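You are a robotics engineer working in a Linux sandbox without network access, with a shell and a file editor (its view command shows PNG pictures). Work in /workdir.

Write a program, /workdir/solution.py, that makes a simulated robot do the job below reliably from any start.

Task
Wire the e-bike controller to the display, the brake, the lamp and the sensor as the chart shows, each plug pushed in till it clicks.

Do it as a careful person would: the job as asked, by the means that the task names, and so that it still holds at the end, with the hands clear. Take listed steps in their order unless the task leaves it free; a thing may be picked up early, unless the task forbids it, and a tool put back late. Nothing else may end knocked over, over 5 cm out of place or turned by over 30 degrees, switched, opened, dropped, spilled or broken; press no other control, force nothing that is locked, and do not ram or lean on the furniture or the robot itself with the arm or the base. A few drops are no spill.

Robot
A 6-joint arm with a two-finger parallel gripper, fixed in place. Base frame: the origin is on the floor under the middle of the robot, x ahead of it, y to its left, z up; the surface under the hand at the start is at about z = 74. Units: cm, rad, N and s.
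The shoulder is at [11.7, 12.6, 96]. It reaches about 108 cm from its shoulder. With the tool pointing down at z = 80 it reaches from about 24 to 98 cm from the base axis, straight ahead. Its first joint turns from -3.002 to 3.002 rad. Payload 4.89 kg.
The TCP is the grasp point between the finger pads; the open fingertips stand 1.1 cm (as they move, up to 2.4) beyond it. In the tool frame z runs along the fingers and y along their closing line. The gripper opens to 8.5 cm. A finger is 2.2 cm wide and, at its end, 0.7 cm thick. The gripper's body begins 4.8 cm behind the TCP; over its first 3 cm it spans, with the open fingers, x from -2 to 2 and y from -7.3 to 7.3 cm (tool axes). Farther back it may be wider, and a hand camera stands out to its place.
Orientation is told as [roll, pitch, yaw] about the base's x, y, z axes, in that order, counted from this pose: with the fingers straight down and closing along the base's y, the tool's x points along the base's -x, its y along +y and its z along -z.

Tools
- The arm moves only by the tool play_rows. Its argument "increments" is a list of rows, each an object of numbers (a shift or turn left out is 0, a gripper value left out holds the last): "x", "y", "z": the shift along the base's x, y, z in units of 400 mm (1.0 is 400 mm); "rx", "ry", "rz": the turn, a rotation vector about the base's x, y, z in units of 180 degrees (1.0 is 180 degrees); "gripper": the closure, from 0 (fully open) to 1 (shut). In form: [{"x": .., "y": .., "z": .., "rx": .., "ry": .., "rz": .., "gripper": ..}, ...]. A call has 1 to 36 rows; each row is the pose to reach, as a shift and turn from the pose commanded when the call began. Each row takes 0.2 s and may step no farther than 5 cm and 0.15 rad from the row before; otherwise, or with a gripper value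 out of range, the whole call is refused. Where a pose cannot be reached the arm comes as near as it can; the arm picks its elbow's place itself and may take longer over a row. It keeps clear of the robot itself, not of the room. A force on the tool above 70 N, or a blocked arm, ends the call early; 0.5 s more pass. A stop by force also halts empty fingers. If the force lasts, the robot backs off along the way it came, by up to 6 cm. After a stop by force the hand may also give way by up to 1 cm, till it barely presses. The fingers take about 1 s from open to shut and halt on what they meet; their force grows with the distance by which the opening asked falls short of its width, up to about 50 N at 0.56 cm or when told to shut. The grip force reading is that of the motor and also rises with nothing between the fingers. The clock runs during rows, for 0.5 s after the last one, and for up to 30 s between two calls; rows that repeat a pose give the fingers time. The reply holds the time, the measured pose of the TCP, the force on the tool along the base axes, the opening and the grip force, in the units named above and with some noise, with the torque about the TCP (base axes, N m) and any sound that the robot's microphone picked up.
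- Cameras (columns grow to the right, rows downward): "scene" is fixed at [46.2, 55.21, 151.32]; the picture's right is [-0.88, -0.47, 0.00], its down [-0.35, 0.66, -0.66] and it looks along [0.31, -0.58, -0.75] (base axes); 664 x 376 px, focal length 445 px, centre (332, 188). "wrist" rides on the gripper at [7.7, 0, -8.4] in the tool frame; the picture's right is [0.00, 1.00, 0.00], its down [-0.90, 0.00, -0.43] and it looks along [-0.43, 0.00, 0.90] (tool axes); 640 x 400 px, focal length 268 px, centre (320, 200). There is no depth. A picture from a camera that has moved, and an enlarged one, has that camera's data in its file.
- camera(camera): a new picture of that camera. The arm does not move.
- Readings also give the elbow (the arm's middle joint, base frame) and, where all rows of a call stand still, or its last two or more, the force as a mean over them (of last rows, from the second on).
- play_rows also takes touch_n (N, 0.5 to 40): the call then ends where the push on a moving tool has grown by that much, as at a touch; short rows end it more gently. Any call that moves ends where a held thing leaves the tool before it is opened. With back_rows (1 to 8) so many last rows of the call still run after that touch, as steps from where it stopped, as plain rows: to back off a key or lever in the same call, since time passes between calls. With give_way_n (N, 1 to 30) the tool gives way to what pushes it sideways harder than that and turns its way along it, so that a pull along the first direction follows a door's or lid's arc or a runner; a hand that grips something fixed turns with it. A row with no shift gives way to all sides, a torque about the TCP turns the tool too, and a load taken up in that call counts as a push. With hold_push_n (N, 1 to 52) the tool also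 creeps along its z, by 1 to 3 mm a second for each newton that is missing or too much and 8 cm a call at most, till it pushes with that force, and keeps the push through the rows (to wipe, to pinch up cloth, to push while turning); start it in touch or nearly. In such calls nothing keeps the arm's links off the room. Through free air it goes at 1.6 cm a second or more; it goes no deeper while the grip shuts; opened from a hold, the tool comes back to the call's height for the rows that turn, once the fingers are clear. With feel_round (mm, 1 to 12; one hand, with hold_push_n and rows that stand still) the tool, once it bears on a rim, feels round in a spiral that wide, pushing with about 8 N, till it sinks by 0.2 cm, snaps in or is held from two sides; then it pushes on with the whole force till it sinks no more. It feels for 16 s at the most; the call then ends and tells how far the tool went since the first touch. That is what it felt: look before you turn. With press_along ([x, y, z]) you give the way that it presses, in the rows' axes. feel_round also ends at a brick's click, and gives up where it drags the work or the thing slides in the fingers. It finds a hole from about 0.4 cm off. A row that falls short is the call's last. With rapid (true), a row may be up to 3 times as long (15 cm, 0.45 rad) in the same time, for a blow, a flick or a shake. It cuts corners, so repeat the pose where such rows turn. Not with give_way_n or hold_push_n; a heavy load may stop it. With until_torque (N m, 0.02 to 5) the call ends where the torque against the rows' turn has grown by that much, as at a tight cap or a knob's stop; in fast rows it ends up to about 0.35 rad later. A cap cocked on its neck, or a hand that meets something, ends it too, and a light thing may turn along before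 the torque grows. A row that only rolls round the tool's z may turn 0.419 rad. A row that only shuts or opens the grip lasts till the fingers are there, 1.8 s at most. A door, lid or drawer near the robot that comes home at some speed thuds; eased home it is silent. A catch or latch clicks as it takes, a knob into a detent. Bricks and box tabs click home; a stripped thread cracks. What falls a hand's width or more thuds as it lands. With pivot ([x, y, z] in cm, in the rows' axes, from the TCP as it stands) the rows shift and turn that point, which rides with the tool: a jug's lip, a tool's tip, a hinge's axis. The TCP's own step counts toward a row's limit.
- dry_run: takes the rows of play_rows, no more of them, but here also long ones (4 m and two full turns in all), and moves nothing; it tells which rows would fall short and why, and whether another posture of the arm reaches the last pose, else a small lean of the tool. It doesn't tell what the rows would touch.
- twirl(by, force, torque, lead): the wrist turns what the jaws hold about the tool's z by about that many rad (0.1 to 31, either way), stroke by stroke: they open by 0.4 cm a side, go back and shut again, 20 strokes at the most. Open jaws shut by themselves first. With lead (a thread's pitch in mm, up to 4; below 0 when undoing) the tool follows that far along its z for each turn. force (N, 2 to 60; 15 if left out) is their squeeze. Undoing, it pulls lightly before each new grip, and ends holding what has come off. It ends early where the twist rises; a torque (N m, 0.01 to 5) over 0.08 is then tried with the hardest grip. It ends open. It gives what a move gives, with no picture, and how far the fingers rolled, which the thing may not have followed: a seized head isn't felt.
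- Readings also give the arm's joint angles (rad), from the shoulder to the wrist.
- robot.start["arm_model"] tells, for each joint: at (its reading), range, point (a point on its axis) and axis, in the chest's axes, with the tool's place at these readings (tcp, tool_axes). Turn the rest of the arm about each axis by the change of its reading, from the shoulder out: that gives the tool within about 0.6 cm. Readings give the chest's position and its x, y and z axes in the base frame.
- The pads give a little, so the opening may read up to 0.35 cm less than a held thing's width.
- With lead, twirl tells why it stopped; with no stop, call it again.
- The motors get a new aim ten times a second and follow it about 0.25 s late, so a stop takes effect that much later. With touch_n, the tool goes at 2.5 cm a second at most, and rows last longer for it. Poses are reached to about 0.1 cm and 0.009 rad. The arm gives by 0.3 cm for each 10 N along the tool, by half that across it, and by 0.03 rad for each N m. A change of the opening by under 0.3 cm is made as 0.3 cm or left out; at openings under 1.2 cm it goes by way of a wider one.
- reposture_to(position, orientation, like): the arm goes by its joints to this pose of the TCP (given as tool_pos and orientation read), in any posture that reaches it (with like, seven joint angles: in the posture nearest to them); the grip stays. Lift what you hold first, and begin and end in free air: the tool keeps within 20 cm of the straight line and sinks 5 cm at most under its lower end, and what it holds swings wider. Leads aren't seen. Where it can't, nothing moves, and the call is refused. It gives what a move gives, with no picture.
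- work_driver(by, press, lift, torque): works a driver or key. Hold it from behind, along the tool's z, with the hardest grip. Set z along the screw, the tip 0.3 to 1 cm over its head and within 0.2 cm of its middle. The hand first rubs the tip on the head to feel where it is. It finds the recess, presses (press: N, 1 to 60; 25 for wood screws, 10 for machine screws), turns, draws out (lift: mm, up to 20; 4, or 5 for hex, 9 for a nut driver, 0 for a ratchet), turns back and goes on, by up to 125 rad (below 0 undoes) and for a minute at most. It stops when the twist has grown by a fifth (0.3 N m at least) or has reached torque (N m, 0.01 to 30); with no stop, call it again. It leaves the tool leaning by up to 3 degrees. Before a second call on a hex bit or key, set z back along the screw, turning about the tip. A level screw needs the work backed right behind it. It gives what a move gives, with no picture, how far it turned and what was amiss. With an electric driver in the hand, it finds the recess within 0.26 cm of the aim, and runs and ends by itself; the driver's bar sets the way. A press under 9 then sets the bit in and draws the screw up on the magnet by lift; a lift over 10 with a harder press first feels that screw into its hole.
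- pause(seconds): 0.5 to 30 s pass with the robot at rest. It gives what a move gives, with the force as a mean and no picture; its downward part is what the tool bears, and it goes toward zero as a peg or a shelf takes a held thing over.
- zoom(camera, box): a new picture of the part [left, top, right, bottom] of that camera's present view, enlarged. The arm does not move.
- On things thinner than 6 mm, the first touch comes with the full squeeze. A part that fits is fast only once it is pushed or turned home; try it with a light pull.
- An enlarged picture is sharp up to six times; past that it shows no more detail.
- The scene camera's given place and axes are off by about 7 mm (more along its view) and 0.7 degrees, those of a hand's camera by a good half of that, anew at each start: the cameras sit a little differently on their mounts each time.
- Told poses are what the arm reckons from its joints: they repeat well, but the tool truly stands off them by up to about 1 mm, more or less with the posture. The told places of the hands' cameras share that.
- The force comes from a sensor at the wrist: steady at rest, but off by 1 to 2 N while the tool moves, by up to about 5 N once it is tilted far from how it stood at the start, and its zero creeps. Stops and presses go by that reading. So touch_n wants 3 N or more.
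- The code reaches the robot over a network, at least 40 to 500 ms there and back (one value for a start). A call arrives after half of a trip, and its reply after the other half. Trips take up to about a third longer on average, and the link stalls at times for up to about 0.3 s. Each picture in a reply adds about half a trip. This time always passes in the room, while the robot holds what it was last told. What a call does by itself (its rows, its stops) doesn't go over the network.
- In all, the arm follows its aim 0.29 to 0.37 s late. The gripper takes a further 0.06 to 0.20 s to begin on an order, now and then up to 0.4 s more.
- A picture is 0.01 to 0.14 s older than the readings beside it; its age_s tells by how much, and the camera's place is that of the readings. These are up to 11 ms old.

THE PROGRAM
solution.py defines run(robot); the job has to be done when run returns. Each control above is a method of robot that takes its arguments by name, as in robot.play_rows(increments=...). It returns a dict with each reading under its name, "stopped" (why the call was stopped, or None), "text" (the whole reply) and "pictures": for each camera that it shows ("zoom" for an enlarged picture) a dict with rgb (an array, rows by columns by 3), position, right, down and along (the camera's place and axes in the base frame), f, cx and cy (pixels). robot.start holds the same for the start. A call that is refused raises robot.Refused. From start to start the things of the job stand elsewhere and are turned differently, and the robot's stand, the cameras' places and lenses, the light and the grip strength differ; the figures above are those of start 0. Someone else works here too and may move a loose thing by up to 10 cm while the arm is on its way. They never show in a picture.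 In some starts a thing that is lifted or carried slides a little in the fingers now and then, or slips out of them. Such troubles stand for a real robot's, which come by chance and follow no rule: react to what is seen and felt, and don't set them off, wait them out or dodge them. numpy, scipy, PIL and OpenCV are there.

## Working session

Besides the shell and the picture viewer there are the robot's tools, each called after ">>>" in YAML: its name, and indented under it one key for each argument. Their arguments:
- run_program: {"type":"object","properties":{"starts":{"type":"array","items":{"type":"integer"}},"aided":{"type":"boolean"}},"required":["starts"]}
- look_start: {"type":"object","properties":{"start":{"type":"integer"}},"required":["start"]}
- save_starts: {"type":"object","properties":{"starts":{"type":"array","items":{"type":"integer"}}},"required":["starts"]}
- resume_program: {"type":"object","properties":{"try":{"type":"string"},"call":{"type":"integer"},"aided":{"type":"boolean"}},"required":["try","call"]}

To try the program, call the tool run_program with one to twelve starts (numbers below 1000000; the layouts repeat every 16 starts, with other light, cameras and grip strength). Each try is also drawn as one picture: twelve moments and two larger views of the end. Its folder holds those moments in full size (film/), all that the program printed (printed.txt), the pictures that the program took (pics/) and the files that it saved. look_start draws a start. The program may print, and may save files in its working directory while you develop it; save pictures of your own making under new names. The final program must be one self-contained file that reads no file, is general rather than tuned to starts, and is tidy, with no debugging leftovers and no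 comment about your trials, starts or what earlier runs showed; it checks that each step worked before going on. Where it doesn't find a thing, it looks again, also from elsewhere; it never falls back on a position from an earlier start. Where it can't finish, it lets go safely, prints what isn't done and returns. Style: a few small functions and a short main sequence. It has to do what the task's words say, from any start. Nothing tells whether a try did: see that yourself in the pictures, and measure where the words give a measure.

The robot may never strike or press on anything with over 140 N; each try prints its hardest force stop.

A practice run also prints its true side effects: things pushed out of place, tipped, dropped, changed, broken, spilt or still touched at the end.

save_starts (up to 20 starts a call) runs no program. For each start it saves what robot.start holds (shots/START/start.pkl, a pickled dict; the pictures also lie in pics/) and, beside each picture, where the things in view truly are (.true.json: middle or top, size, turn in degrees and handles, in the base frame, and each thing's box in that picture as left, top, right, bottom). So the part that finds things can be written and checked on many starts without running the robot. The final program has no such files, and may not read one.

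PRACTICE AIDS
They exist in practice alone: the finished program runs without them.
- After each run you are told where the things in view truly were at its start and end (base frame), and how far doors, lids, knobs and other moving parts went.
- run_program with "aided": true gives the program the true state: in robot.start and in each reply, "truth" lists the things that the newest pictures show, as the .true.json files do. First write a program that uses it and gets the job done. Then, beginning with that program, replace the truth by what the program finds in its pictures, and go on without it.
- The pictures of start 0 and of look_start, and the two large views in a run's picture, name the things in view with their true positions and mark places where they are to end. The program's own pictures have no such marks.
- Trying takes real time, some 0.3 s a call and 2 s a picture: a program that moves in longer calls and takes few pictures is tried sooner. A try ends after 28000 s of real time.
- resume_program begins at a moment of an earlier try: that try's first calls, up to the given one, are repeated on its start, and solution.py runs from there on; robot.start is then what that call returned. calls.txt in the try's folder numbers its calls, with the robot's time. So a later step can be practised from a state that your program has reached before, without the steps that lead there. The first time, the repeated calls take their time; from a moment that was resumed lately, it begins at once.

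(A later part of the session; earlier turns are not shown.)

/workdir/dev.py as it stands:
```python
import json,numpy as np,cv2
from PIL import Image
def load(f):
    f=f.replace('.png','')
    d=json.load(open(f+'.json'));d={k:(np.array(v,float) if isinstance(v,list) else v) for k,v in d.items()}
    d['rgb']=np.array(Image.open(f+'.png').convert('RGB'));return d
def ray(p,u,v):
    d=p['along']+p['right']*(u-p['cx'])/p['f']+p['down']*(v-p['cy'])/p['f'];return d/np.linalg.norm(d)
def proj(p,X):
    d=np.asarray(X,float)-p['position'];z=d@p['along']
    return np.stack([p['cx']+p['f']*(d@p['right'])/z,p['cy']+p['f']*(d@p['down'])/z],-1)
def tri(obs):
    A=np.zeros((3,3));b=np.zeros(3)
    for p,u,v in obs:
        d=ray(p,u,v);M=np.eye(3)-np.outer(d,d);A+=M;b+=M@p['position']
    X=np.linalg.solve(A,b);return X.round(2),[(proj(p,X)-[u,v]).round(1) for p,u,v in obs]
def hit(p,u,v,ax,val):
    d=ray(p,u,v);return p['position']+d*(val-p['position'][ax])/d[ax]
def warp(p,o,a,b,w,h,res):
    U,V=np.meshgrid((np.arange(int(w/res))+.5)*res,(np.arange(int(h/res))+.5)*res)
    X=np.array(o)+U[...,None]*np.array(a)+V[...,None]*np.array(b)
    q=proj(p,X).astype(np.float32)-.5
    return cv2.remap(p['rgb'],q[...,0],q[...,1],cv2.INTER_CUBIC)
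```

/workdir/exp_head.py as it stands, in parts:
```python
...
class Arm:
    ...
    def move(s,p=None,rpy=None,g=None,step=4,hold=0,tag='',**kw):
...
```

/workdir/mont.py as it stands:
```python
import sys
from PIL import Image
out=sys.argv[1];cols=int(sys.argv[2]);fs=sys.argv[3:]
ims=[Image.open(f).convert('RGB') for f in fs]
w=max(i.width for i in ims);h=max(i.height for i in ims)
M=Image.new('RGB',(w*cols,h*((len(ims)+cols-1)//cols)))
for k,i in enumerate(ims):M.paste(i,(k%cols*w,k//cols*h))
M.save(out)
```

```bash
cd /workdir; cut -c1-190 runs/004_start0/printed.txt | sed 's/ T \[[^]]*\]//'
```

```text
 2.9 [75.74, 8.53, 82.61] [0.002, 0.0, -0.225] F [0.1, 0.5, 0.3] o 2.92 0.0  
 4.1 [75.71, 8.51, 76.57] [0.002, 0.002, -0.225] F [-0.2, -0.2, 0.0] o 2.92 0.1  
grip 6.3 [75.71, 8.52, 76.57] [0.002, 0.002, -0.225] F [-0.1, 0.2, 0.2] o 1.27 49.4  
 7.3 [75.71, 8.53, 79.54] [0.002, 0.002, -0.225] F [-0.2, 0.1, -0.2] o 1.27 50.0  
0 0 0 0 tip 14.4 [84.92, 8.76, 78.72] [-0.002, 0.004, 0.004] F [-1.8, 0.2, -0.9] o 1.27 50.3 stopped in row 20: the force on the tool changed by as much  snap
    tip [ 1.01 -0.    0.01]
    out 16.6 [81.99, 8.72, 78.74] [0.0, 0.004, 0.004] F [0.3, -0.3, -0.5] o 1.27 49.8  pop
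0.15 0 0 0 tip 23.2 [84.91, 8.79, 78.72] [-0.003, 0.012, -0.009] F [-3.7, -1.2, -0.3] o 1.27 50.3 stopped in row 20: the force on the tool changed by as much  snap
    tip [ 0.99 -0.01 -0.01]
    out 25.4 [81.97, 8.94, 78.78] [-0.007, 0.0, -0.009] F [0.0, 0.1, 0.0] o 1.27 48.8  pop
0.25 0 0 0 tip 32.0 [84.91, 8.79, 78.69] [-0.005, 0.007, -0.002] F [-2.0, -2.2, -0.1] o 1.27 49.9 stopped in row 19: the force on the tool changed by as much  snap
    tip [ 1.    0.01 -0.03]
    out 34.1 [81.93, 8.98, 78.71] [0.0, -0.002, -0.002] F [0.2, 0.2, 0.3] o 1.27 50.1  pop
0.35 0 0 0 tip 39.4 [83.98, 9.08, 78.69] [0.0, 0.003, -0.002] F [-0.9, 0.6, -0.2] o 1.27 49.8 stopped in row 13: the force on the tool changed by as much  
    tip [ 0.07  0.31 -0.02]
    out 41.5 [81.04, 9.12, 78.69] [0.0, 0.003, -0.002] F [0.1, 0.1, 0.0] o 1.27 49.5  
-0.25 0 0 0 tip 48.4 [84.92, 8.76, 78.7] [0.0, 0.003, 0.005] F [-1.5, 2.2, -0.3] o 1.27 49.7 stopped in row 20: the force on the tool changed by as much  snap
    tip [ 1.01  0.   -0.01]
    out 50.5 [81.95, 8.51, 78.72] [0.002, -0.002, -0.002] F [0.3, 0.1, 0.0] o 1.27 50.2  pop
-0.35 0 0 0 tip 57.1 [84.96, 8.75, 78.71] [0.002, 0.011, 0.002] F [-2.3, 2.0, -0.1] o 1.27 49.7 stopped in row 20: the force on the tool changed by as much  snap
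    tip [ 1.04 -0.01 -0.02]
    out 59.3 [82.0, 8.43, 78.68] [-0.002, -0.002, -0.005] F [0.2, 0.2, 0.1] o 1.27 49.6  pop
0 0.15 0 0 tip 66.0 [84.94, 8.75, 78.72] [0.004, 0.014, 0.0] F [-1.2, 0.1, -3.1] o 1.27 49.9 stopped in row 21: the force on the tool changed by as much  snap
    tip [ 1.01 -0.01 -0.01]
    out 68.2 [82.04, 8.8, 78.9] [0.0, 0.002, 0.0] F [0.0, 0.6, -0.3] o 1.27 49.6  pop
0 0.25 0 0 tip 74.9 [84.92, 8.75, 78.7] [0.002, 0.007, 0.0] F [-0.6, 0.2, -3.2] o 1.27 49.7 stopped in row 20: the force on the tool changed by as much  snap
    tip [ 1.01 -0.02 -0.02]
    out 77.1 [81.97, 8.79, 78.98] [-0.002, -0.005, 0.0] F [-0.1, 0.1, -0.3] o 1.27 49.9  pop
0 0.35 0 0 tip 82.8 [84.0, 8.72, 79.01] [-0.005, 0.004, -0.002] F [-0.7, 0.2, -0.4] o 1.27 49.6 stopped in row 14: the force on the tool changed by as much  
    tip [ 0.09 -0.06  0.3 ]
    out 84.9 [81.03, 8.65, 79.05] [-0.005, 0.002, -0.002] F [-0.1, 0.1, -0.1] o 1.27 49.7  
0 -0.15 0 0 tip 90.4 [84.14, 8.74, 78.58] [0.002, 0.003, -0.002] F [-1.4, 0.4, 2.4] o 1.27 49.9 stopped in row 14: the force on the tool changed by as much  
    tip [ 0.23 -0.03 -0.13]
    out 92.6 [81.15, 8.69, 78.49] [0.002, 0.005, -0.002] F [0.2, 0.1, 0.3] o 1.27 50.1  
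0 -0.25 0 0 tip 98.0 [84.1, 8.78, 78.53] [0.0, 0.005, -0.002] F [-1.9, -0.1, 2.5] o 1.27 49.9 stopped in row 14: the force on the tool changed by as much  
    tip [ 0.19  0.01 -0.18]
    out 100.2 [81.07, 8.79, 78.46] [-0.007, 0.002, -0.002] F [0.1, 0.0, -0.1] o 1.27 50.0  
0 -0.35 0 0 tip 105.7 [84.01, 8.8, 78.42] [-0.004, 0.002, 0.0] F [-1.9, -0.3, 1.9] o 1.27 50.1 stopped in row 14: the force on the tool changed by as much  
    tip [ 0.11  0.02 -0.28]
    out 107.9 [81.09, 8.79, 78.38] [-0.004, 0.002, -0.002] F [0.2, 0.1, 0.3] o 1.27 49.6  
0 0 0.1 0 tip 114.2 [84.9, 8.76, 78.86] [-0.003, 0.105, -0.002] F [-0.2, -0.1, -0.3] o 1.27 50.0 stopped in row 18: the force on the tool changed by as much  
    tip [ 0.79 -0.02 -0.09]
    out 116.4 [81.89, 8.76, 78.94] [-0.002, 0.105, -0.002] F [0.3, -0.5, -0.1] o 1.27 50.3  
0 0 0.2 0 tip 122.1 [84.75, 8.78, 79.13] [-0.005, 0.203, 0.002] F [-1.6, -0.6, -0.5] o 1.27 49.9 stopped in row 15: the force on the tool changed by as much  
    tip [ 0.42  0.   -0.03]
    out 124.2 [81.86, 8.75, 79.12] [-0.005, 0.197, 0.002] F [0.3, -0.2, 0.1] o 1.27 50.1  
0 0 -0.1 0 tip 130.0 [84.23, 8.75, 78.46] [0.0, -0.101, 0.002] F [6.9, 0.8, 0.7] o 1.27 49.8 stopped in row 14: the force on the tool changed by as much  
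    tip [ 0.51 -0.01  0.02]
    out 132.2 [80.98, 8.77, 78.35] [0.0, -0.101, 0.002] F [0.4, 0.4, 0.7] o 1.27 49.8  
0 0 -0.2 0 tip 138.0 [84.11, 8.76, 78.21] [0.004, -0.194, 0.0] F [-1.2, 0.1, 2.6] o 1.27 50.4 stopped in row 16: the force on the tool changed by as much  
    tip [ 0.53 -0.    0.03]
    out 140.2 [81.09, 8.71, 78.15] [-0.001, -0.201, 0.0] F [0.3, 0.5, 0.9] o 1.27 49.5  
0 0 0 0.15 tip 146.6 [84.57, 8.45, 78.67] [-0.003, 0.007, 0.149] F [-0.9, 0.2, 0.2] o 1.27 50.0 stopped in row 17: the force on the tool changed by as much  
    tip [ 0.63  0.04 -0.05]
    out 148.8 [81.58, 8.37, 78.73] [-0.002, -0.002, 0.148] F [0.4, 0.2, 0.4] o 1.27 49.5  
0 0 0 0.3 tip 154.5 [84.33, 8.09, 78.68] [-0.004, 0.004, 0.296] F [-2.1, 0.1, 0.5] o 1.27 49.8 stopped in row 15: the force on the tool changed by as much  
    tip [ 0.32  0.04 -0.03]
    out 156.7 [81.38, 8.03, 78.7] [-0.002, 0.005, 0.302] F [0.0, 0.1, -0.1] o 1.27 50.4  
clock: 154.5
tool_pos: [84.33, 8.09, 78.68]
orientation: [-0.004, 0.004, 0.296]
wrist_force: [-2.1, 0.1, 0.5]
wrist_torque: [-0.07, -0.15, -0.17]
opening: 1.27
gripper_force: 49.8
joint angles: [-0.066, 0.909, 0.0, 1.176, 2.082, 1.576, -0.363]
elbow: [39.5, -1.51, 122.1]
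joints allow a turn about the tool's z of: [3.316, -2.618]
chest position: [0.01, 0.01, 96.0]
chest axes: [[1.0, 0.0, 0.0001], [0.0, 1.0, 0.0], [-0.0001, 0.0, 1.0]]
stopped in row 15: the force on the tool changed by as much as was asked; the commanded pose now lies on the row's line, as far along as the tool got
[('green plug', [73.6, 3.4, 74.6], -100.0, 90), ('green plug', [78.8, 34.3, 74.6], -100.0, 90), ('red plug', [81.5, 8.0, 76.9], -73.0, 91), ('red plug', [80.5, 28.5, 74.7], -71.0, 90), ('blu
```

```bash
cd /workdir; cat exp_head.py > solution.py; cat >> solution.py <<'E'
def run(robot):
    a=Arm(robot);a.show=lambda t:None
    a.move([62,0,102],(0,-0.5,0),g=0)
    robot.camera(camera='wrist')
    robot.zoom(camera='wrist',box=[120,20,520,270])
E
```

```text
(no output)
```

>>> run_program:
  starts: [1,2,3,4,5,6,7,8]

```text
start 1: the program ran to its end; ended at 4 s after 3 calls; force stops 0; side effects: none; picture: runs/005_start1/film.png
truly, at the start (base frame, cm): green lead middle [75.5, 21.5, 74.3]; green plug middle [82.3, 4.3, 74.6], turned -101.0 degrees; green plug middle [88.0, 35.1, 74.6], turned -101.0 degrees; red lead middle [75.8, 17.9, 74.3]; red plug middle [82.5, 7.8, 74.6], turned -90.0 degrees; red plug middle [82.6, 28.1, 74.6], turned -90.0 degrees; blue lead middle [75.2, -16.6, 74.3]; blue plug middle [81.2, -5.9, 74.6], turned -86.0 degrees; blue plug middle [82.8, -26.2, 74.6], turned -86.0 degrees; yellow lead middle [72.0, -15.8, 74.3]; yellow plug middle [81.8, -0.2, 74.6], turned -90.0 degrees; yellow plug middle [81.7, -31.5, 74.6], turned -90.0 degrees
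truly, at the end (base frame, cm): green lead middle [75.5, 21.5, 74.3]; green plug middle [82.3, 4.3, 74.6], turned -101.0 degrees; green plug middle [88.0, 35.1, 74.6], turned -101.0 degrees; red lead middle [75.8, 17.9, 74.3]; red plug middle [82.5, 7.8, 74.6], turned -90.0 degrees; red plug middle [82.6, 28.1, 74.6], turned -90.0 degrees; blue lead middle [75.2, -16.6, 74.3]; blue plug middle [81.2, -5.9, 74.6], turned -86.0 degrees; blue plug middle [82.8, -26.2, 74.6], turned -86.0 degrees; yellow lead middle [72.0, -15.8, 74.3]; yellow plug middle [81.8, -0.2, 74.6], turned -90.0 degrees; yellow plug middle [81.7, -31.5, 74.6], turned -90.0 degrees

start 2: the program ran to its end; ended at 4 s after 3 calls; force stops 0; side effects: none; picture: runs/005_start2/film.png
truly, at the start (base frame, cm): green lead middle [61.1, 12.1, 74.3]; green plug middle [73.2, -1.8, 74.6], turned -81.0 degrees; green plug middle [68.2, 29.1, 74.6], turned -81.0 degrees; red lead middle [69.8, 16.9, 74.3]; red plug middle [77.5, 7.4, 74.6], turned -85.0 degrees; red plug middle [75.7, 27.6, 74.6], turned -85.0 degrees; blue lead middle [68.1, -16.1, 74.3]; blue plug middle [79.1, -10.7, 74.6], turned -120.0 degrees; blue plug middle [68.9, -28.3, 74.6], turned -120.0 degrees; yellow lead middle [59.0, -21.5, 74.2]; yellow plug middle [69.4, -6.2, 74.6], turned -92.0 degrees; yellow plug middle [68.2, -37.4, 74.6], turned -92.0 degrees
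truly, at the end (base frame, cm): green lead middle [61.1, 12.1, 74.3]; green plug middle [73.2, -1.8, 74.6], turned -81.0 degrees; green plug middle [68.2, 29.1, 74.6], turned -81.0 degrees; red lead middle [69.8, 16.9, 74.3]; red plug middle [77.5, 7.4, 74.6], turned -85.0 degrees; red plug middle [75.7, 27.6, 74.6], turned -85.0 degrees; blue lead middle [68.1, -16.1, 74.3]; blue plug middle [79.1, -10.7, 74.6], turned -120.0 degrees; blue plug middle [68.9, -28.3, 74.6], turned -120.0 degrees; yellow lead middle [59.0, -21.5, 74.2]; yellow plug middle [69.4, -6.2, 74.6], turned -92.0 degrees; yellow plug middle [68.2, -37.4, 74.6], turned -92.0 degrees

start 3: the program ran to its end; ended at 3 s after 3 calls; force stops 0; side effects: none; picture: runs/005_start3/film.png
truly, at the start (base frame, cm): green lead middle [70.5, 20.8, 74.3]; green plug middle [81.9, 6.3, 74.6], turned -84.0 degrees; green plug middle [78.5, 37.4, 74.6], turned -84.0 degrees; red lead middle [78.1, 20.2, 74.3]; red plug middle [84.3, 9.6, 74.6], turned -94.0 degrees; red plug middle [85.6, 29.9, 74.6], turned -94.0 degrees; blue lead middle [75.3, -16.9, 74.5]; blue plug middle [82.8, -6.9, 74.6], turned -90.0 degrees; blue plug middle [81.6, -27.0, 74.7], turned -90.0 degrees; yellow lead middle [75.4, -17.0, 74.3]; yellow plug middle [80.8, 0.7, 74.6], turned -75.0 degrees; yellow plug middle [89.0, -29.5, 74.6], turned -75.0 degrees
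truly, at the end (base frame, cm): green lead middle [70.5, 20.8, 74.3]; green plug middle [81.9, 6.3, 74.6], turned -84.0 degrees; green plug middle [78.5, 37.4, 74.6], turned -84.0 degrees; red lead middle [78.1, 20.2, 74.3]; red plug middle [84.3, 9.6, 74.6], turned -94.0 degrees; red plug middle [85.6, 29.9, 74.6], turned -94.0 degrees; blue lead middle [75.3, -16.9, 74.5]; blue plug middle [82.8, -6.9, 74.6], turned -90.0 degrees; blue plug middle [81.6, -27.0, 74.7], turned -90.0 degrees; yellow lead middle [75.4, -17.0, 74.3]; yellow plug middle [80.8, 0.7, 74.6], turned -75.0 degrees; yellow plug middle [89.0, -29.5, 74.6], turned -75.0 degrees

start 4: the program ran to its end; ended at 2 s after 3 calls; force stops 0; side effects: none; picture: runs/005_start4/film.png
truly, at the start (base frame, cm): green lead middle [71.2, 15.0, 74.3]; green plug middle [82.4, 0.3, 74.6], turned -85.0 degrees; green plug middle [79.5, 31.4, 74.6], turned -85.0 degrees; red lead middle [74.4, 20.3, 74.3]; red plug middle [77.5, 8.5, 74.6], turned -109.0 degrees; red plug middle [84.2, 27.6, 74.6], turned -109.0 degrees; blue lead middle [69.1, -15.8, 74.5]; blue plug middle [80.4, -9.7, 74.6], turned -112.0 degrees; blue plug middle [69.8, -28.0, 74.7], turned -120.0 degrees; yellow lead middle [69.8, -20.1, 74.3]; yellow plug middle [78.1, -3.5, 74.6], turned -82.0 degrees; yellow plug middle [81.2, -34.7, 74.6], turned -84.0 degrees
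truly, at the end (base frame, cm): green lead middle [71.2, 15.0, 74.3]; green plug middle [82.4, 0.3, 74.6], turned -85.0 degrees; green plug middle [79.5, 31.4, 74.6], turned -85.0 degrees; red lead middle [74.4, 20.3, 74.3]; red plug middle [77.5, 8.5, 74.6], turned -109.0 degrees; red plug middle [84.2, 27.6, 74.6], turned -109.0 degrees; blue lead middle [69.1, -15.8, 74.5]; blue plug middle [80.4, -9.7, 74.6], turned -112.0 degrees; blue plug middle [69.8, -28.0, 74.7], turned -120.0 degrees; yellow lead middle [69.8, -20.1, 74.3]; yellow plug middle [78.1, -3.5, 74.6], turned -82.0 degrees; yellow plug middle [81.2, -34.7, 74.6], turned -84.0 degrees

start 5: the program ran to its end; ended at 4 s after 3 calls; force stops 0; side effects: none; picture: runs/005_start5/film.png
truly, at the start (base frame, cm): green lead middle [64.8, 16.6, 72.1]; green plug middle [73.2, 0.7, 74.6], turned -95.0 degrees; green plug middle [74.9, 31.4, 74.7], turned -92.0 degrees; red lead middle [76.8, 22.0, 74.3]; red plug middle [80.8, 10.4, 74.6], turned -105.0 degrees; red plug middle [85.9, 30.1, 74.6], turned -105.0 degrees; blue lead middle [81.5, -6.8, 74.3]; blue plug middle [88.4, 3.3, 74.6], turned -90.0 degrees; blue plug middle [88.2, -17.0, 74.6], turned -90.0 degrees; yellow lead middle [70.7, -15.7, 74.3]; yellow plug middle [82.8, -1.8, 74.7], turned -99.0 degrees; yellow plug middle [77.9, -32.7, 74.6], turned -99.0 degrees
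truly, at the end (base frame, cm): green lead middle [64.8, 16.6, 72.1]; green plug middle [73.2, 0.7, 74.6], turned -95.0 degrees; green plug middle [74.9, 31.4, 74.7], turned -92.0 degrees; red lead middle [76.8, 22.0, 74.3]; red plug middle [80.8, 10.4, 74.6], turned -105.0 degrees; red plug middle [85.9, 30.1, 74.6], turned -105.0 degrees; blue lead middle [81.5, -6.8, 74.3]; blue plug middle [88.4, 3.3, 74.6], turned -90.0 degrees; blue plug middle [88.2, -17.0, 74.6], turned -90.0 degrees; yellow lead middle [70.7, -15.7, 74.3]; yellow plug middle [82.8, -1.8, 74.7], turned -99.0 degrees; yellow plug middle [77.9, -32.7, 74.6], turned -99.0 degrees

start 6: the program ran to its end; ended at 4 s after 3 calls; force stops 0; side effects: none; picture: runs/005_start6/film.png
truly, at the start (base frame, cm): green lead middle [58.7, 8.7, 74.1]; green plug middle [63.6, -9.0, 74.6], turned -106.0 degrees; green plug middle [72.5, 21.0, 74.6], turned -107.0 degrees; red lead middle [66.3, 1.3, 74.3]; red plug middle [76.7, -5.2, 74.6], turned -66.0 degrees; red plug middle [68.4, 13.3, 74.6], turned -66.0 degrees; blue lead middle [60.7, -22.8, 74.3]; blue plug middle [68.4, -13.2, 74.6], turned -95.0 degrees; blue plug middle [66.6, -33.4, 74.7], turned -95.0 degrees; yellow lead middle [66.1, -31.3, 74.3]; yellow plug middle [78.7, -17.8, 74.6], turned -101.0 degrees; yellow plug middle [72.7, -48.6, 74.6], turned -101.0 degrees
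truly, at the end (base frame, cm): green lead middle [58.7, 8.7, 74.1]; green plug middle [63.6, -9.0, 74.6], turned -106.0 degrees; green plug middle [72.5, 21.0, 74.6], turned -107.0 degrees; red lead middle [66.3, 1.3, 74.3]; red plug middle [76.7, -5.2, 74.6], turned -66.0 degrees; red plug middle [68.4, 13.3, 74.6], turned -66.0 degrees; blue lead middle [60.7, -22.8, 74.3]; blue plug middle [68.4, -13.2, 74.6], turned -95.0 degrees; blue plug middle [66.6, -33.4, 74.7], turned -95.0 degrees; yellow lead middle [66.1, -31.3, 74.3]; yellow plug middle [78.7, -17.8, 74.6], turned -101.0 degrees; yellow plug middle [72.7, -48.6, 74.6], turned -101.0 degrees

start 7: the program ran to its end; ended at 3 s after 3 calls; force stops 0; side effects: none; picture: runs/005_start7/film.png
truly, at the start (base frame, cm): green lead middle [63.7, 20.0, 74.3]; green plug middle [68.4, 2.1, 74.6], turned -107.0 degrees; green plug middle [77.7, 32.0, 74.6], turned -107.0 degrees; red lead middle [69.9, 11.2, 74.3]; red plug middle [76.9, 1.2, 74.6], turned -89.0 degrees; red plug middle [76.5, 21.5, 74.6], turned -89.0 degrees; blue lead middle [67.8, -20.3, 74.3]; blue plug middle [75.0, -10.5, 74.6], turned -92.0 degrees; blue plug middle [74.2, -30.8, 74.6], turned -92.0 degrees; yellow lead middle [61.8, -24.0, 74.3]; yellow plug middle [68.7, -6.9, 74.6], turned -80.0 degrees; yellow plug middle [74.1, -37.7, 74.6], turned -80.0 degrees
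truly, at the end (base frame, cm): green lead middle [63.7, 20.0, 74.3]; green plug middle [68.4, 2.1, 74.6], turned -107.0 degrees; green plug middle [77.7, 32.0, 74.6], turned -107.0 degrees; red lead middle [69.9, 11.2, 74.3]; red plug middle [76.9, 1.2, 74.6], turned -89.0 degrees; red plug middle [76.5, 21.5, 74.6], turned -89.0 degrees; blue lead middle [67.8, -20.3, 74.3]; blue plug middle [75.0, -10.5, 74.6], turned -92.0 degrees; blue plug middle [74.2, -30.8, 74.6], turned -92.0 degrees; yellow lead middle [61.8, -24.0, 74.3]; yellow plug middle [68.7, -6.9, 74.6], turned -80.0 degrees; yellow plug middle [74.1, -37.7, 74.6], turned -80.0 degrees

start 8: the program ran to its end; ended at 3 s after 3 calls; force stops 0; side effects: none; picture: runs/005_start8/film.png
truly, at the start (base frame, cm): green lead middle [67.6, 21.7, 74.3]; green plug middle [75.7, 5.1, 74.6], turned -96.0 degrees; green plug middle [78.9, 36.3, 74.6], turned -96.0 degrees; red lead middle [68.7, 17.9, 74.3]; red plug middle [76.7, 8.6, 74.6], turned -83.0 degrees; red plug middle [74.2, 28.8, 74.6], turned -83.0 degrees; blue lead middle [75.8, -17.5, 74.3]; blue plug middle [78.6, -5.6, 74.6], turned -69.0 degrees; blue plug middle [85.8, -24.6, 74.6], turned -69.0 degrees; yellow lead middle [72.6, -14.1, 74.3]; yellow plug middle [83.2, 1.0, 74.6], turned -93.0 degrees; yellow plug middle [81.5, -30.3, 74.6], turned -93.0 degrees
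truly, at the end (base frame, cm): green lead middle [67.6, 21.7, 74.3]; green plug middle [75.7, 5.1, 74.6], turned -96.0 degrees; green plug middle [78.9, 36.3, 74.6], turned -96.0 degrees; red lead middle [68.7, 17.9, 74.3]; red plug middle [76.7, 8.6, 74.6], turned -83.0 degrees; red plug middle [74.2, 28.8, 74.6], turned -83.0 degrees; blue lead middle [75.8, -17.5, 74.3]; blue plug middle [78.6, -5.6, 74.6], turned -69.0 degrees; blue plug middle [85.8, -24.6, 74.6], turned -69.0 degrees; yellow lead middle [72.6, -14.1, 74.3]; yellow plug middle [83.2, 1.0, 74.6], turned -93.0 degrees; yellow plug middle [81.5, -30.3, 74.6], turned -93.0 degrees
```

```bash
cd /workdir
python mont.py m.png 2 runs/005_start{1,2,3,4,5,6,7,8}/pics/*zoom.png
```

```text
(no output)
```

View /workdir/m.png

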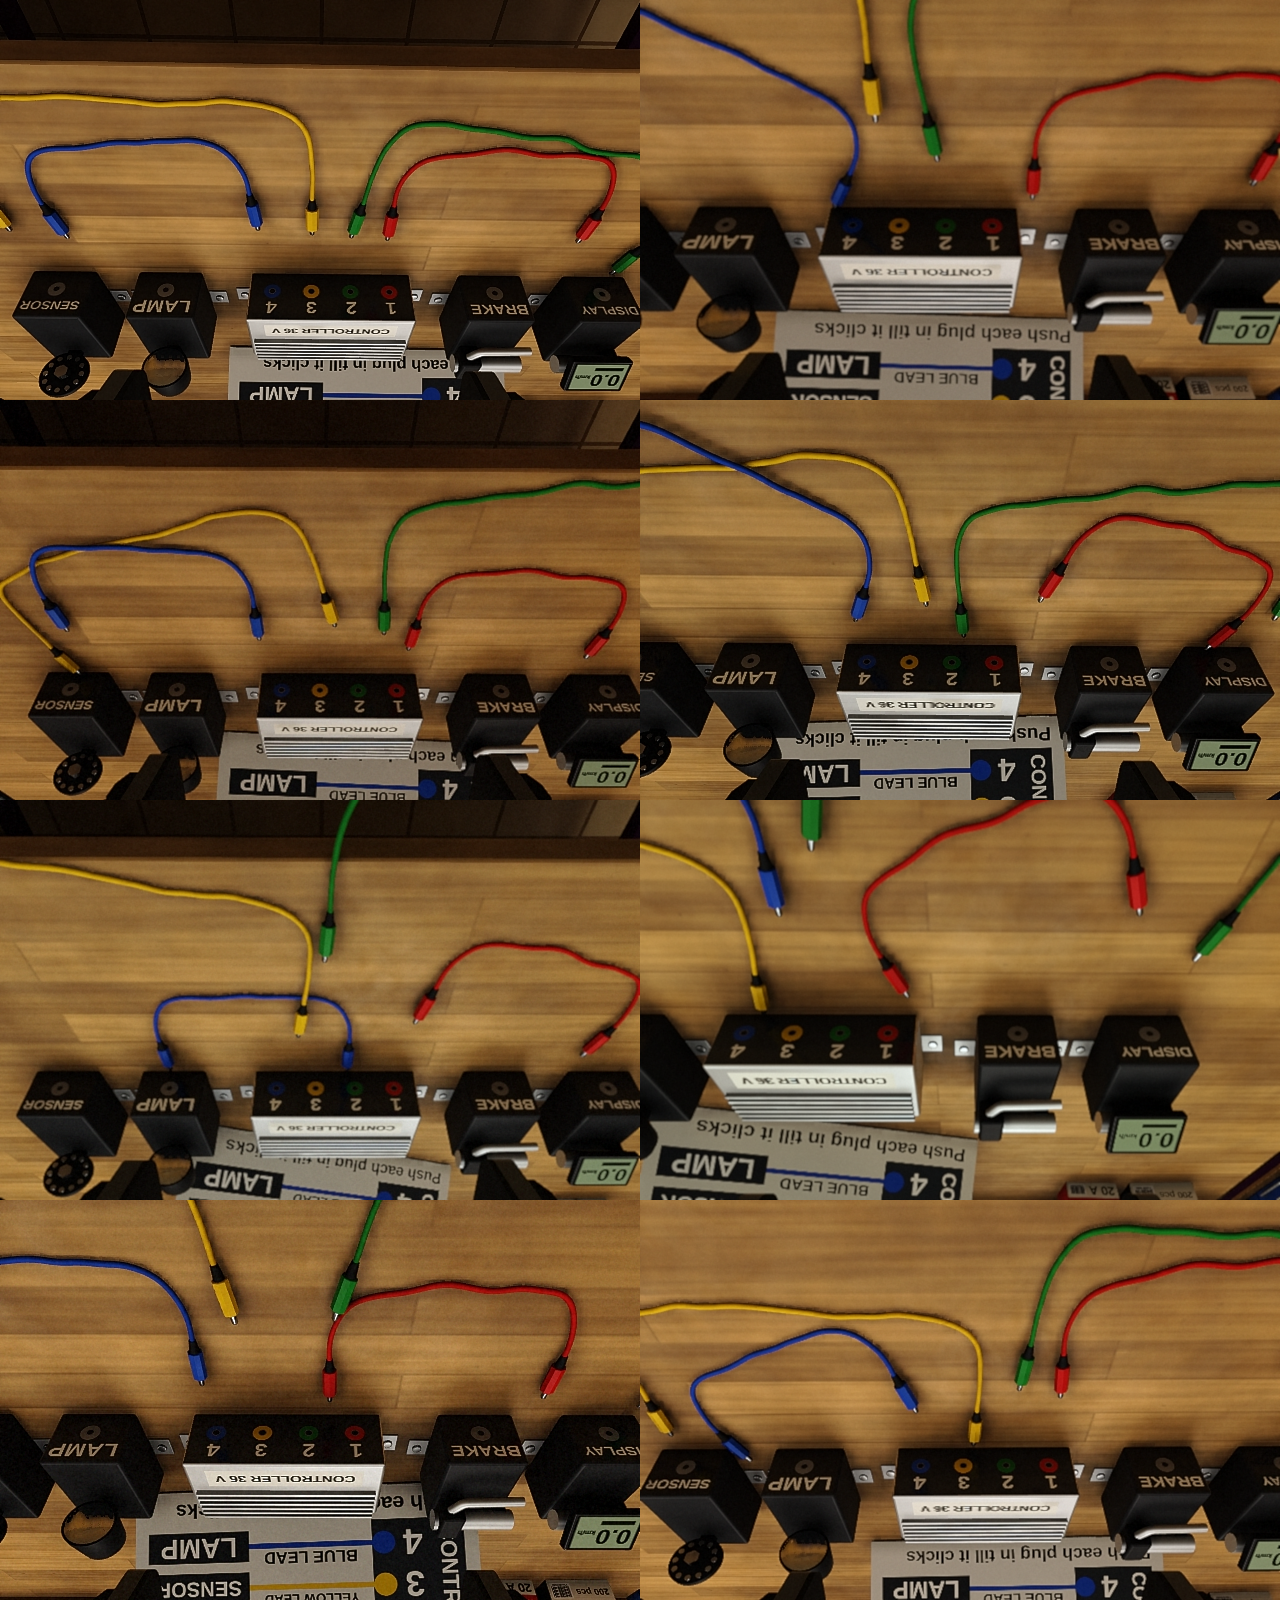

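```bash
cd /workdir; cat > core1.py <<'E'
import cv2
import numpy as np
from scipy.optimize import least_squares
from scipy.spatial.transform import Rotation

X, Y, Z = np.eye(3)
TABLE = 74.0
SOCKET_HEIGHT, SOCKET_PITCH, RING, HOLE = 2.8, 4.5, 0.95, 0.36
COLOURS = {"red": (170, 20, 20), "green": (25, 110, 25), "yellow": (220, 160, 15), "blue": (20, 45, 140)}
TILT = 0.45
CAMERA = np.array([-7.7, 0, 8.4])


def turn(yaw=0.0, tilt=0.0, roll=0.0):
    return Rotation.from_euler("xyz", [roll, -tilt, yaw])


class View:
    def __init__(self, picture, mount_error):
        self.picture = picture
        self.rgb = picture["rgb"].astype(np.float32)
        told = np.column_stack([picture[axis] for axis in ("right", "down", "along")])
        self.eye = picture["position"] + told @ mount_error[:3]
        self.axes = told @ Rotation.from_rotvec(mount_error[3:]).as_matrix()

    def pixel(self, points):
        local = (points - self.eye) @ self.axes
        return local[..., :2] / local[..., 2:] * self.picture["f"] + (self.picture["cx"], self.picture["cy"])

    def sample(self, image, points):
        uv = (self.pixel(points) - 0.5).astype(np.float32)
        return cv2.remap(image, uv[..., 0], uv[..., 1], cv2.INTER_LINEAR)


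def grid(middle, across, down, half_width, half_height, step):
    u, v = (np.arange(-round(h / step), round(h / step) + 1) * step for h in (half_width, half_height))
    return middle + u[None, :, None] * across + v[:, None, None] * down


def match(image, template):
    rows, columns = (size // 2 for size in template.shape[:2])
    score = cv2.matchTemplate(image, template.astype(np.float32), cv2.TM_CCOEFF_NORMED)
    return np.pad(score, ((rows, rows), (columns, columns)))


def peak(score):
    return np.unravel_index(score.argmax(), score.shape)


def ring_row(middle):
    return middle + np.outer([1.5, 0.5, -0.5, -1.5], SOCKET_PITCH * Y)


def find_controller(view):
    points = grid(np.array([view.eye[0] + 35, view.eye[1], TABLE + SOCKET_HEIGHT]), Y, X, 45, 30, 0.2)
    face = grid(np.zeros(3), Y, X, 8.2, 1.0, 0.2)
    template = np.full(face.shape, (30.0, 22, 15))
    for ring, colour in zip(ring_row(np.zeros(3)), COLOURS.values()):
        template[np.linalg.norm(face - ring, axis=-1) < RING] = 0.55 * np.array(colour)
    score = match(np.sqrt(view.sample(view.rgb, points)), cv2.blur(np.sqrt(template), (3, 3)))
    return points[peak(score)], score


def ring_scores(view, middle, half_width, half_height, step):
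    margin = RING + 0.25
    points = grid(middle, Y, -Z, half_width + margin, half_height + margin, step)
    patch = np.sqrt(view.sample(view.rgb, points))
    contrast = np.linalg.norm(patch - np.percentile(patch, 35, axis=(0, 1)), axis=-1).astype(np.float32)
    radius = np.linalg.norm(grid(np.zeros(3), Y, Z, margin, margin, step), axis=-1)
    return points, match(contrast, np.clip(np.minimum(RING - radius, radius - HOLE) / 0.1 + 0.5, 0, 1))


def find_ring(view, guess, within):
    points, score = ring_scores(view, guess, within, within, 0.02)
    return points[peak(score)], score.max()
E
python - <<'E'
import sys,pickle,glob,time
from core1 import *
import dev
for f in sorted(glob.glob('runs/005_start*/pics/00[23]_*.png')):
    v=View(dev.load(f),np.zeros(6));t=time.time()
    c,s=find_controller(v);i,j=peak(s);b=s.max();s[max(i-8,0):i+8,max(j-8,0):j+8]=0
    rs=[find_ring(v,r,1.0) for r in ring_row(c)]
    print(f[5:],c.round(1),'%.2f %.2f'%(b,s.max()),[(*r[0][1:].round(2).tolist(),round(float(r[1]),2)) for r in rs],'%.2f'%(time.time()-t))
for k in range(16):
    v=View(pickle.load(open(f'shots/{k}/start.pkl','rb'))['pictures']['scene'],np.zeros(6));v.eye0=v.eye
    v=View(pickle.load(open(f'shots/{k}/start.pkl','rb'))['pictures']['wrist'],np.zeros(6))
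    c,s=find_controller(v);print(k,c.round(1),round(float(s.max()),2))
E
```

```text
005_start1/pics/002_wrist.png [92.3  1.4 76.8] 0.76 0.45 [(8.2, 76.66, 0.87), (3.64, 76.62, 0.87), (-0.9, 76.54, 0.94), (-5.48, 76.52, 0.91)] 0.05
005_start1/pics/003_zoom.png [92.1  1.4 76.8] 0.74 0.46 [(8.17, 76.78, 0.93), (3.65, 76.74, 0.87), (-0.89, 76.7, 0.96), (-5.43, 76.66, 0.9)] 0.05
005_start2/pics/002_wrist.png [81.1 -3.5 76.8] 0.87 0.44 [(3.2, 76.66, 0.75), (-1.24, 76.58, 0.68), (-5.7, 76.62, 0.87), (-10.22, 76.58, 0.8)] 0.04
005_start2/pics/003_zoom.png [81.1 -3.5 76.8] 0.85 0.44 [(3.2, 76.72, 0.9), (-1.26, 76.68, 0.89), (-5.72, 76.64, 0.91), (-10.2, 76.6, 0.88)] 0.04
005_start3/pics/002_wrist.png [92.1  2.2 76.8] 0.80 0.46 [(8.96, 76.58, 0.84), (4.44, 76.56, 0.83), (-0.02, 76.56, 0.92), (-4.5, 76.56, 0.89)] 0.04
005_start3/pics/003_zoom.png [92.1  2.2 76.8] 0.77 0.46 [(8.94, 76.58, 0.91), (4.46, 76.58, 0.87), (-0.02, 76.56, 0.95), (-4.5, 76.56, 0.89)] 0.04
005_start4/pics/002_wrist.png [86.7 -3.2 76.8] 0.77 0.45 [(3.65, 76.74, 0.89), (-0.87, 76.7, 0.82), (-5.39, 76.66, 0.95), (-9.93, 76.62, 0.9)] 0.04
005_start4/pics/003_zoom.png [86.7 -3.2 76.8] 0.76 0.46 [(3.65, 76.74, 0.92), (-0.87, 76.7, 0.84), (-5.39, 76.66, 0.96), (-9.91, 76.64, 0.9)] 0.04
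005_start5/pics/002_wrist.png [91.7  1.7 76.8] 0.83 0.52 [(8.43, 76.52, 0.81), (3.89, 76.5, 0.76), (-0.65, 76.54, 0.88), (-5.17, 76.54, 0.84)] 0.04
005_start5/pics/003_zoom.png [91.7  1.6 76.8] 0.79 0.46 [(8.43, 76.54, 0.91), (3.91, 76.54, 0.86), (-0.65, 76.52, 0.92), (-5.19, 76.52, 0.9)] 0.04
005_start6/pics/002_wrist.png [ 82.3 -14.   76.8] 0.78 0.40 [(-6.96, 76.7, 0.81), (-11.66, 76.66, 0.82), (-16.34, 76.72, 0.86), (-21.04, 76.72, 0.85)] 0.04
005_start6/pics/003_zoom.png [ 82.3 -14.   76.8] 0.72 0.38 [(-6.97, 76.74, 0.87), (-11.65, 76.74, 0.88), (-16.35, 76.72, 0.89), (-21.03, 76.72, 0.89)] 0.04
005_start7/pics/002_wrist.png [81.9 -3.2 76.8] 0.77 0.43 [(3.66, 76.8, 0.9), (-0.86, 76.78, 0.89), (-5.34, 76.76, 0.95), (-9.82, 76.76, 0.91)] 0.04
005_start7/pics/003_zoom.png [81.9 -3.2 76.8] 0.73 0.44 [(3.65, 76.8, 0.93), (-0.85, 76.8, 0.83), (-5.33, 76.78, 0.96), (-9.81, 76.76, 0.9)] 0.04
005_start8/pics/002_wrist.png [87.3  2.7 76.8] 0.81 0.45 [(9.55, 76.64, 0.85), (4.95, 76.64, 0.86), (0.35, 76.64, 0.91), (-4.23, 76.66, 0.88)] 0.04
005_start8/pics/003_zoom.png [87.3  2.7 76.8] 0.77 0.44 [(9.56, 76.62, 0.91), (4.96, 76.62, 0.86), (0.36, 76.64, 0.92), (-4.22, 76.66, 0.9)] 0.04
0 [86.7  2.1 76.8] 0.63
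1 [99.8 28.3 76.8] 0.3
2 [81.3 -4.  76.8] 0.58
3 [113.3  53.   76.8] 0.43
4 [86.6 -3.2 76.8] 0.77
5 [53.2 48.1 76.8] 0.29
6 [92.  12.2 76.8] 0.36
7 [81.6 -3.3 76.8] 0.75
8 [87.1  2.7 76.8] 0.59
9 [ 66.1 -59.1  76.8] 0.38
10 [75.9  1.8 76.8] 0.54
11 [ 90.6 -13.6  76.8] 0.83
12 [ 92.4 -13.3  76.8] 0.84
13 [ 76.2 -31.3  76.8] 0.42
14 [91.8  2.9 76.8] 0.85
15 [82.4  7.4 76.8] 0.42
```

```bash
cd /workdir; python - <<'E'
import json,pickle
from core1 import *
for k in range(16):
    p=pickle.load(open(f'shots/{k}/start.pkl','rb'))['pictures']
    for cam in ['wrist']:
        v=View(p[cam],np.zeros(6));T=json.load(open(f'shots/{k}/pics/000_{cam}.true.json'))['things']
        out={}
        wood=[]
        for t in T:
            if 'plug' in t['name']:
                l,tp,r,b=t['box'];
                if l<0 or r>639 or b>399: continue
                c=v.rgb[(tp+b)//2-1:(tp+b)//2+2,(l+r)//2-1:(l+r)//2+2].reshape(-1,3)
                m=np.median(c,0)
                if m.max()>60: out[t['name'][0]]=m.astype(int).tolist();wood.append(np.median(v.rgb[max(tp-10,0):b+10,max(l-10,0):r+10].reshape(-1,3),0))
        print(k,np.median(wood,0).astype(int) if wood else None,out)
E
```

```text
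0 [139  94  43] {'g': [13, 72, 11], 'r': [180, 28, 21], 'b': [31, 56, 126], 'y': [214, 162, 22]}Traceback (most recent call last):
  File "<stdin>", line 11, in <module>
KeyError: 'box'
```

```bash
cd /workdir; python - <<'E'
import json,pickle
from core1 import *
for k in range(16):
    p=pickle.load(open(f'shots/{k}/start.pkl','rb'))['pictures']
    for cam in ['wrist']:
        v=View(p[cam],np.zeros(6));T=json.load(open(f'shots/{k}/pics/000_{cam}.true.json'))['things']
        out={}
        wood=[]
        for t in T:
            if 'plug' in t['name'] and 'box' in t:
                l,tp,r,b=t['box'];
                if l<0 or r>639 or b>399: continue
                c=v.rgb[(tp+b)//2-1:(tp+b)//2+2,(l+r)//2-1:(l+r)//2+2].reshape(-1,3)
                m=np.median(c,0)
                if m.max()>60: out[t['name'][0]]=m.astype(int).tolist();wood.append(np.median(v.rgb[max(tp-10,0):b+10,max(l-10,0):r+10].reshape(-1,3),0))
        print(k,np.median(wood,0).astype(int) if wood else None,out)
E
```

```text
0 [139  94  43] {'g': [13, 72, 11], 'r': [180, 28, 21], 'b': [31, 56, 126], 'y': [214, 162, 22]}
1 [123  88  50] {'g': [24, 84, 25], 'r': [157, 22, 18], 'b': [12, 26, 73]}
2 [140 101  47] {'g': [22, 84, 24], 'r': [130, 18, 16], 'b': [45, 62, 129], 'y': [198, 155, 27]}
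3 [156 107  52] {'g': [37, 122, 39], 'r': [190, 24, 19], 'b': [11, 29, 84], 'y': [123, 74, 0]}
4 [115  82  41] {'g': [37, 110, 41], 'r': [130, 19, 16], 'b': [37, 60, 130], 'y': [152, 114, 15]}
5 [156 115  63] {'g': [67, 125, 65], 'r': [159, 33, 21], 'b': [21, 33, 76], 'y': [168, 123, 10]}
6 [133 102  52] {'g': [35, 123, 40], 'r': [139, 19, 14], 'b': [12, 27, 80], 'y': [95, 63, 0]}
7 [140  99  51] {'g': [37, 105, 40], 'r': [186, 45, 41], 'b': [58, 89, 169], 'y': [212, 169, 17]}
8 [144  99  50] {'g': [19, 85, 22], 'r': [180, 31, 26], 'b': [29, 54, 128], 'y': [212, 166, 21]}
9 [163 120  64] {'r': [205, 55, 48], 'b': [44, 77, 168], 'y': [240, 196, 27]}
10 [145 103  58] {'g': [38, 128, 44], 'r': [176, 27, 24], 'b': [15, 34, 105], 'y': [212, 169, 29]}
11 [140  97  45] {'g': [43, 113, 44], 'r': [157, 20, 15], 'b': [40, 68, 142], 'y': [203, 157, 16]}
12 [102  74  48] {'g': [60, 131, 60], 'r': [168, 36, 26], 'b': [46, 59, 116], 'y': [169, 127, 16]}
13 [139  90  41] {'g': [33, 102, 34], 'r': [174, 33, 28], 'b': [23, 51, 124], 'y': [205, 161, 23]}
14 [173 129  63] {'g': [34, 111, 35], 'r': [196, 34, 26], 'b': [37, 67, 158], 'y': [221, 179, 30]}
15 [170 122  60] {'g': [53, 135, 52], 'r': [161, 15, 12], 'b': [37, 71, 168], 'y': [249, 202, 29]}
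```

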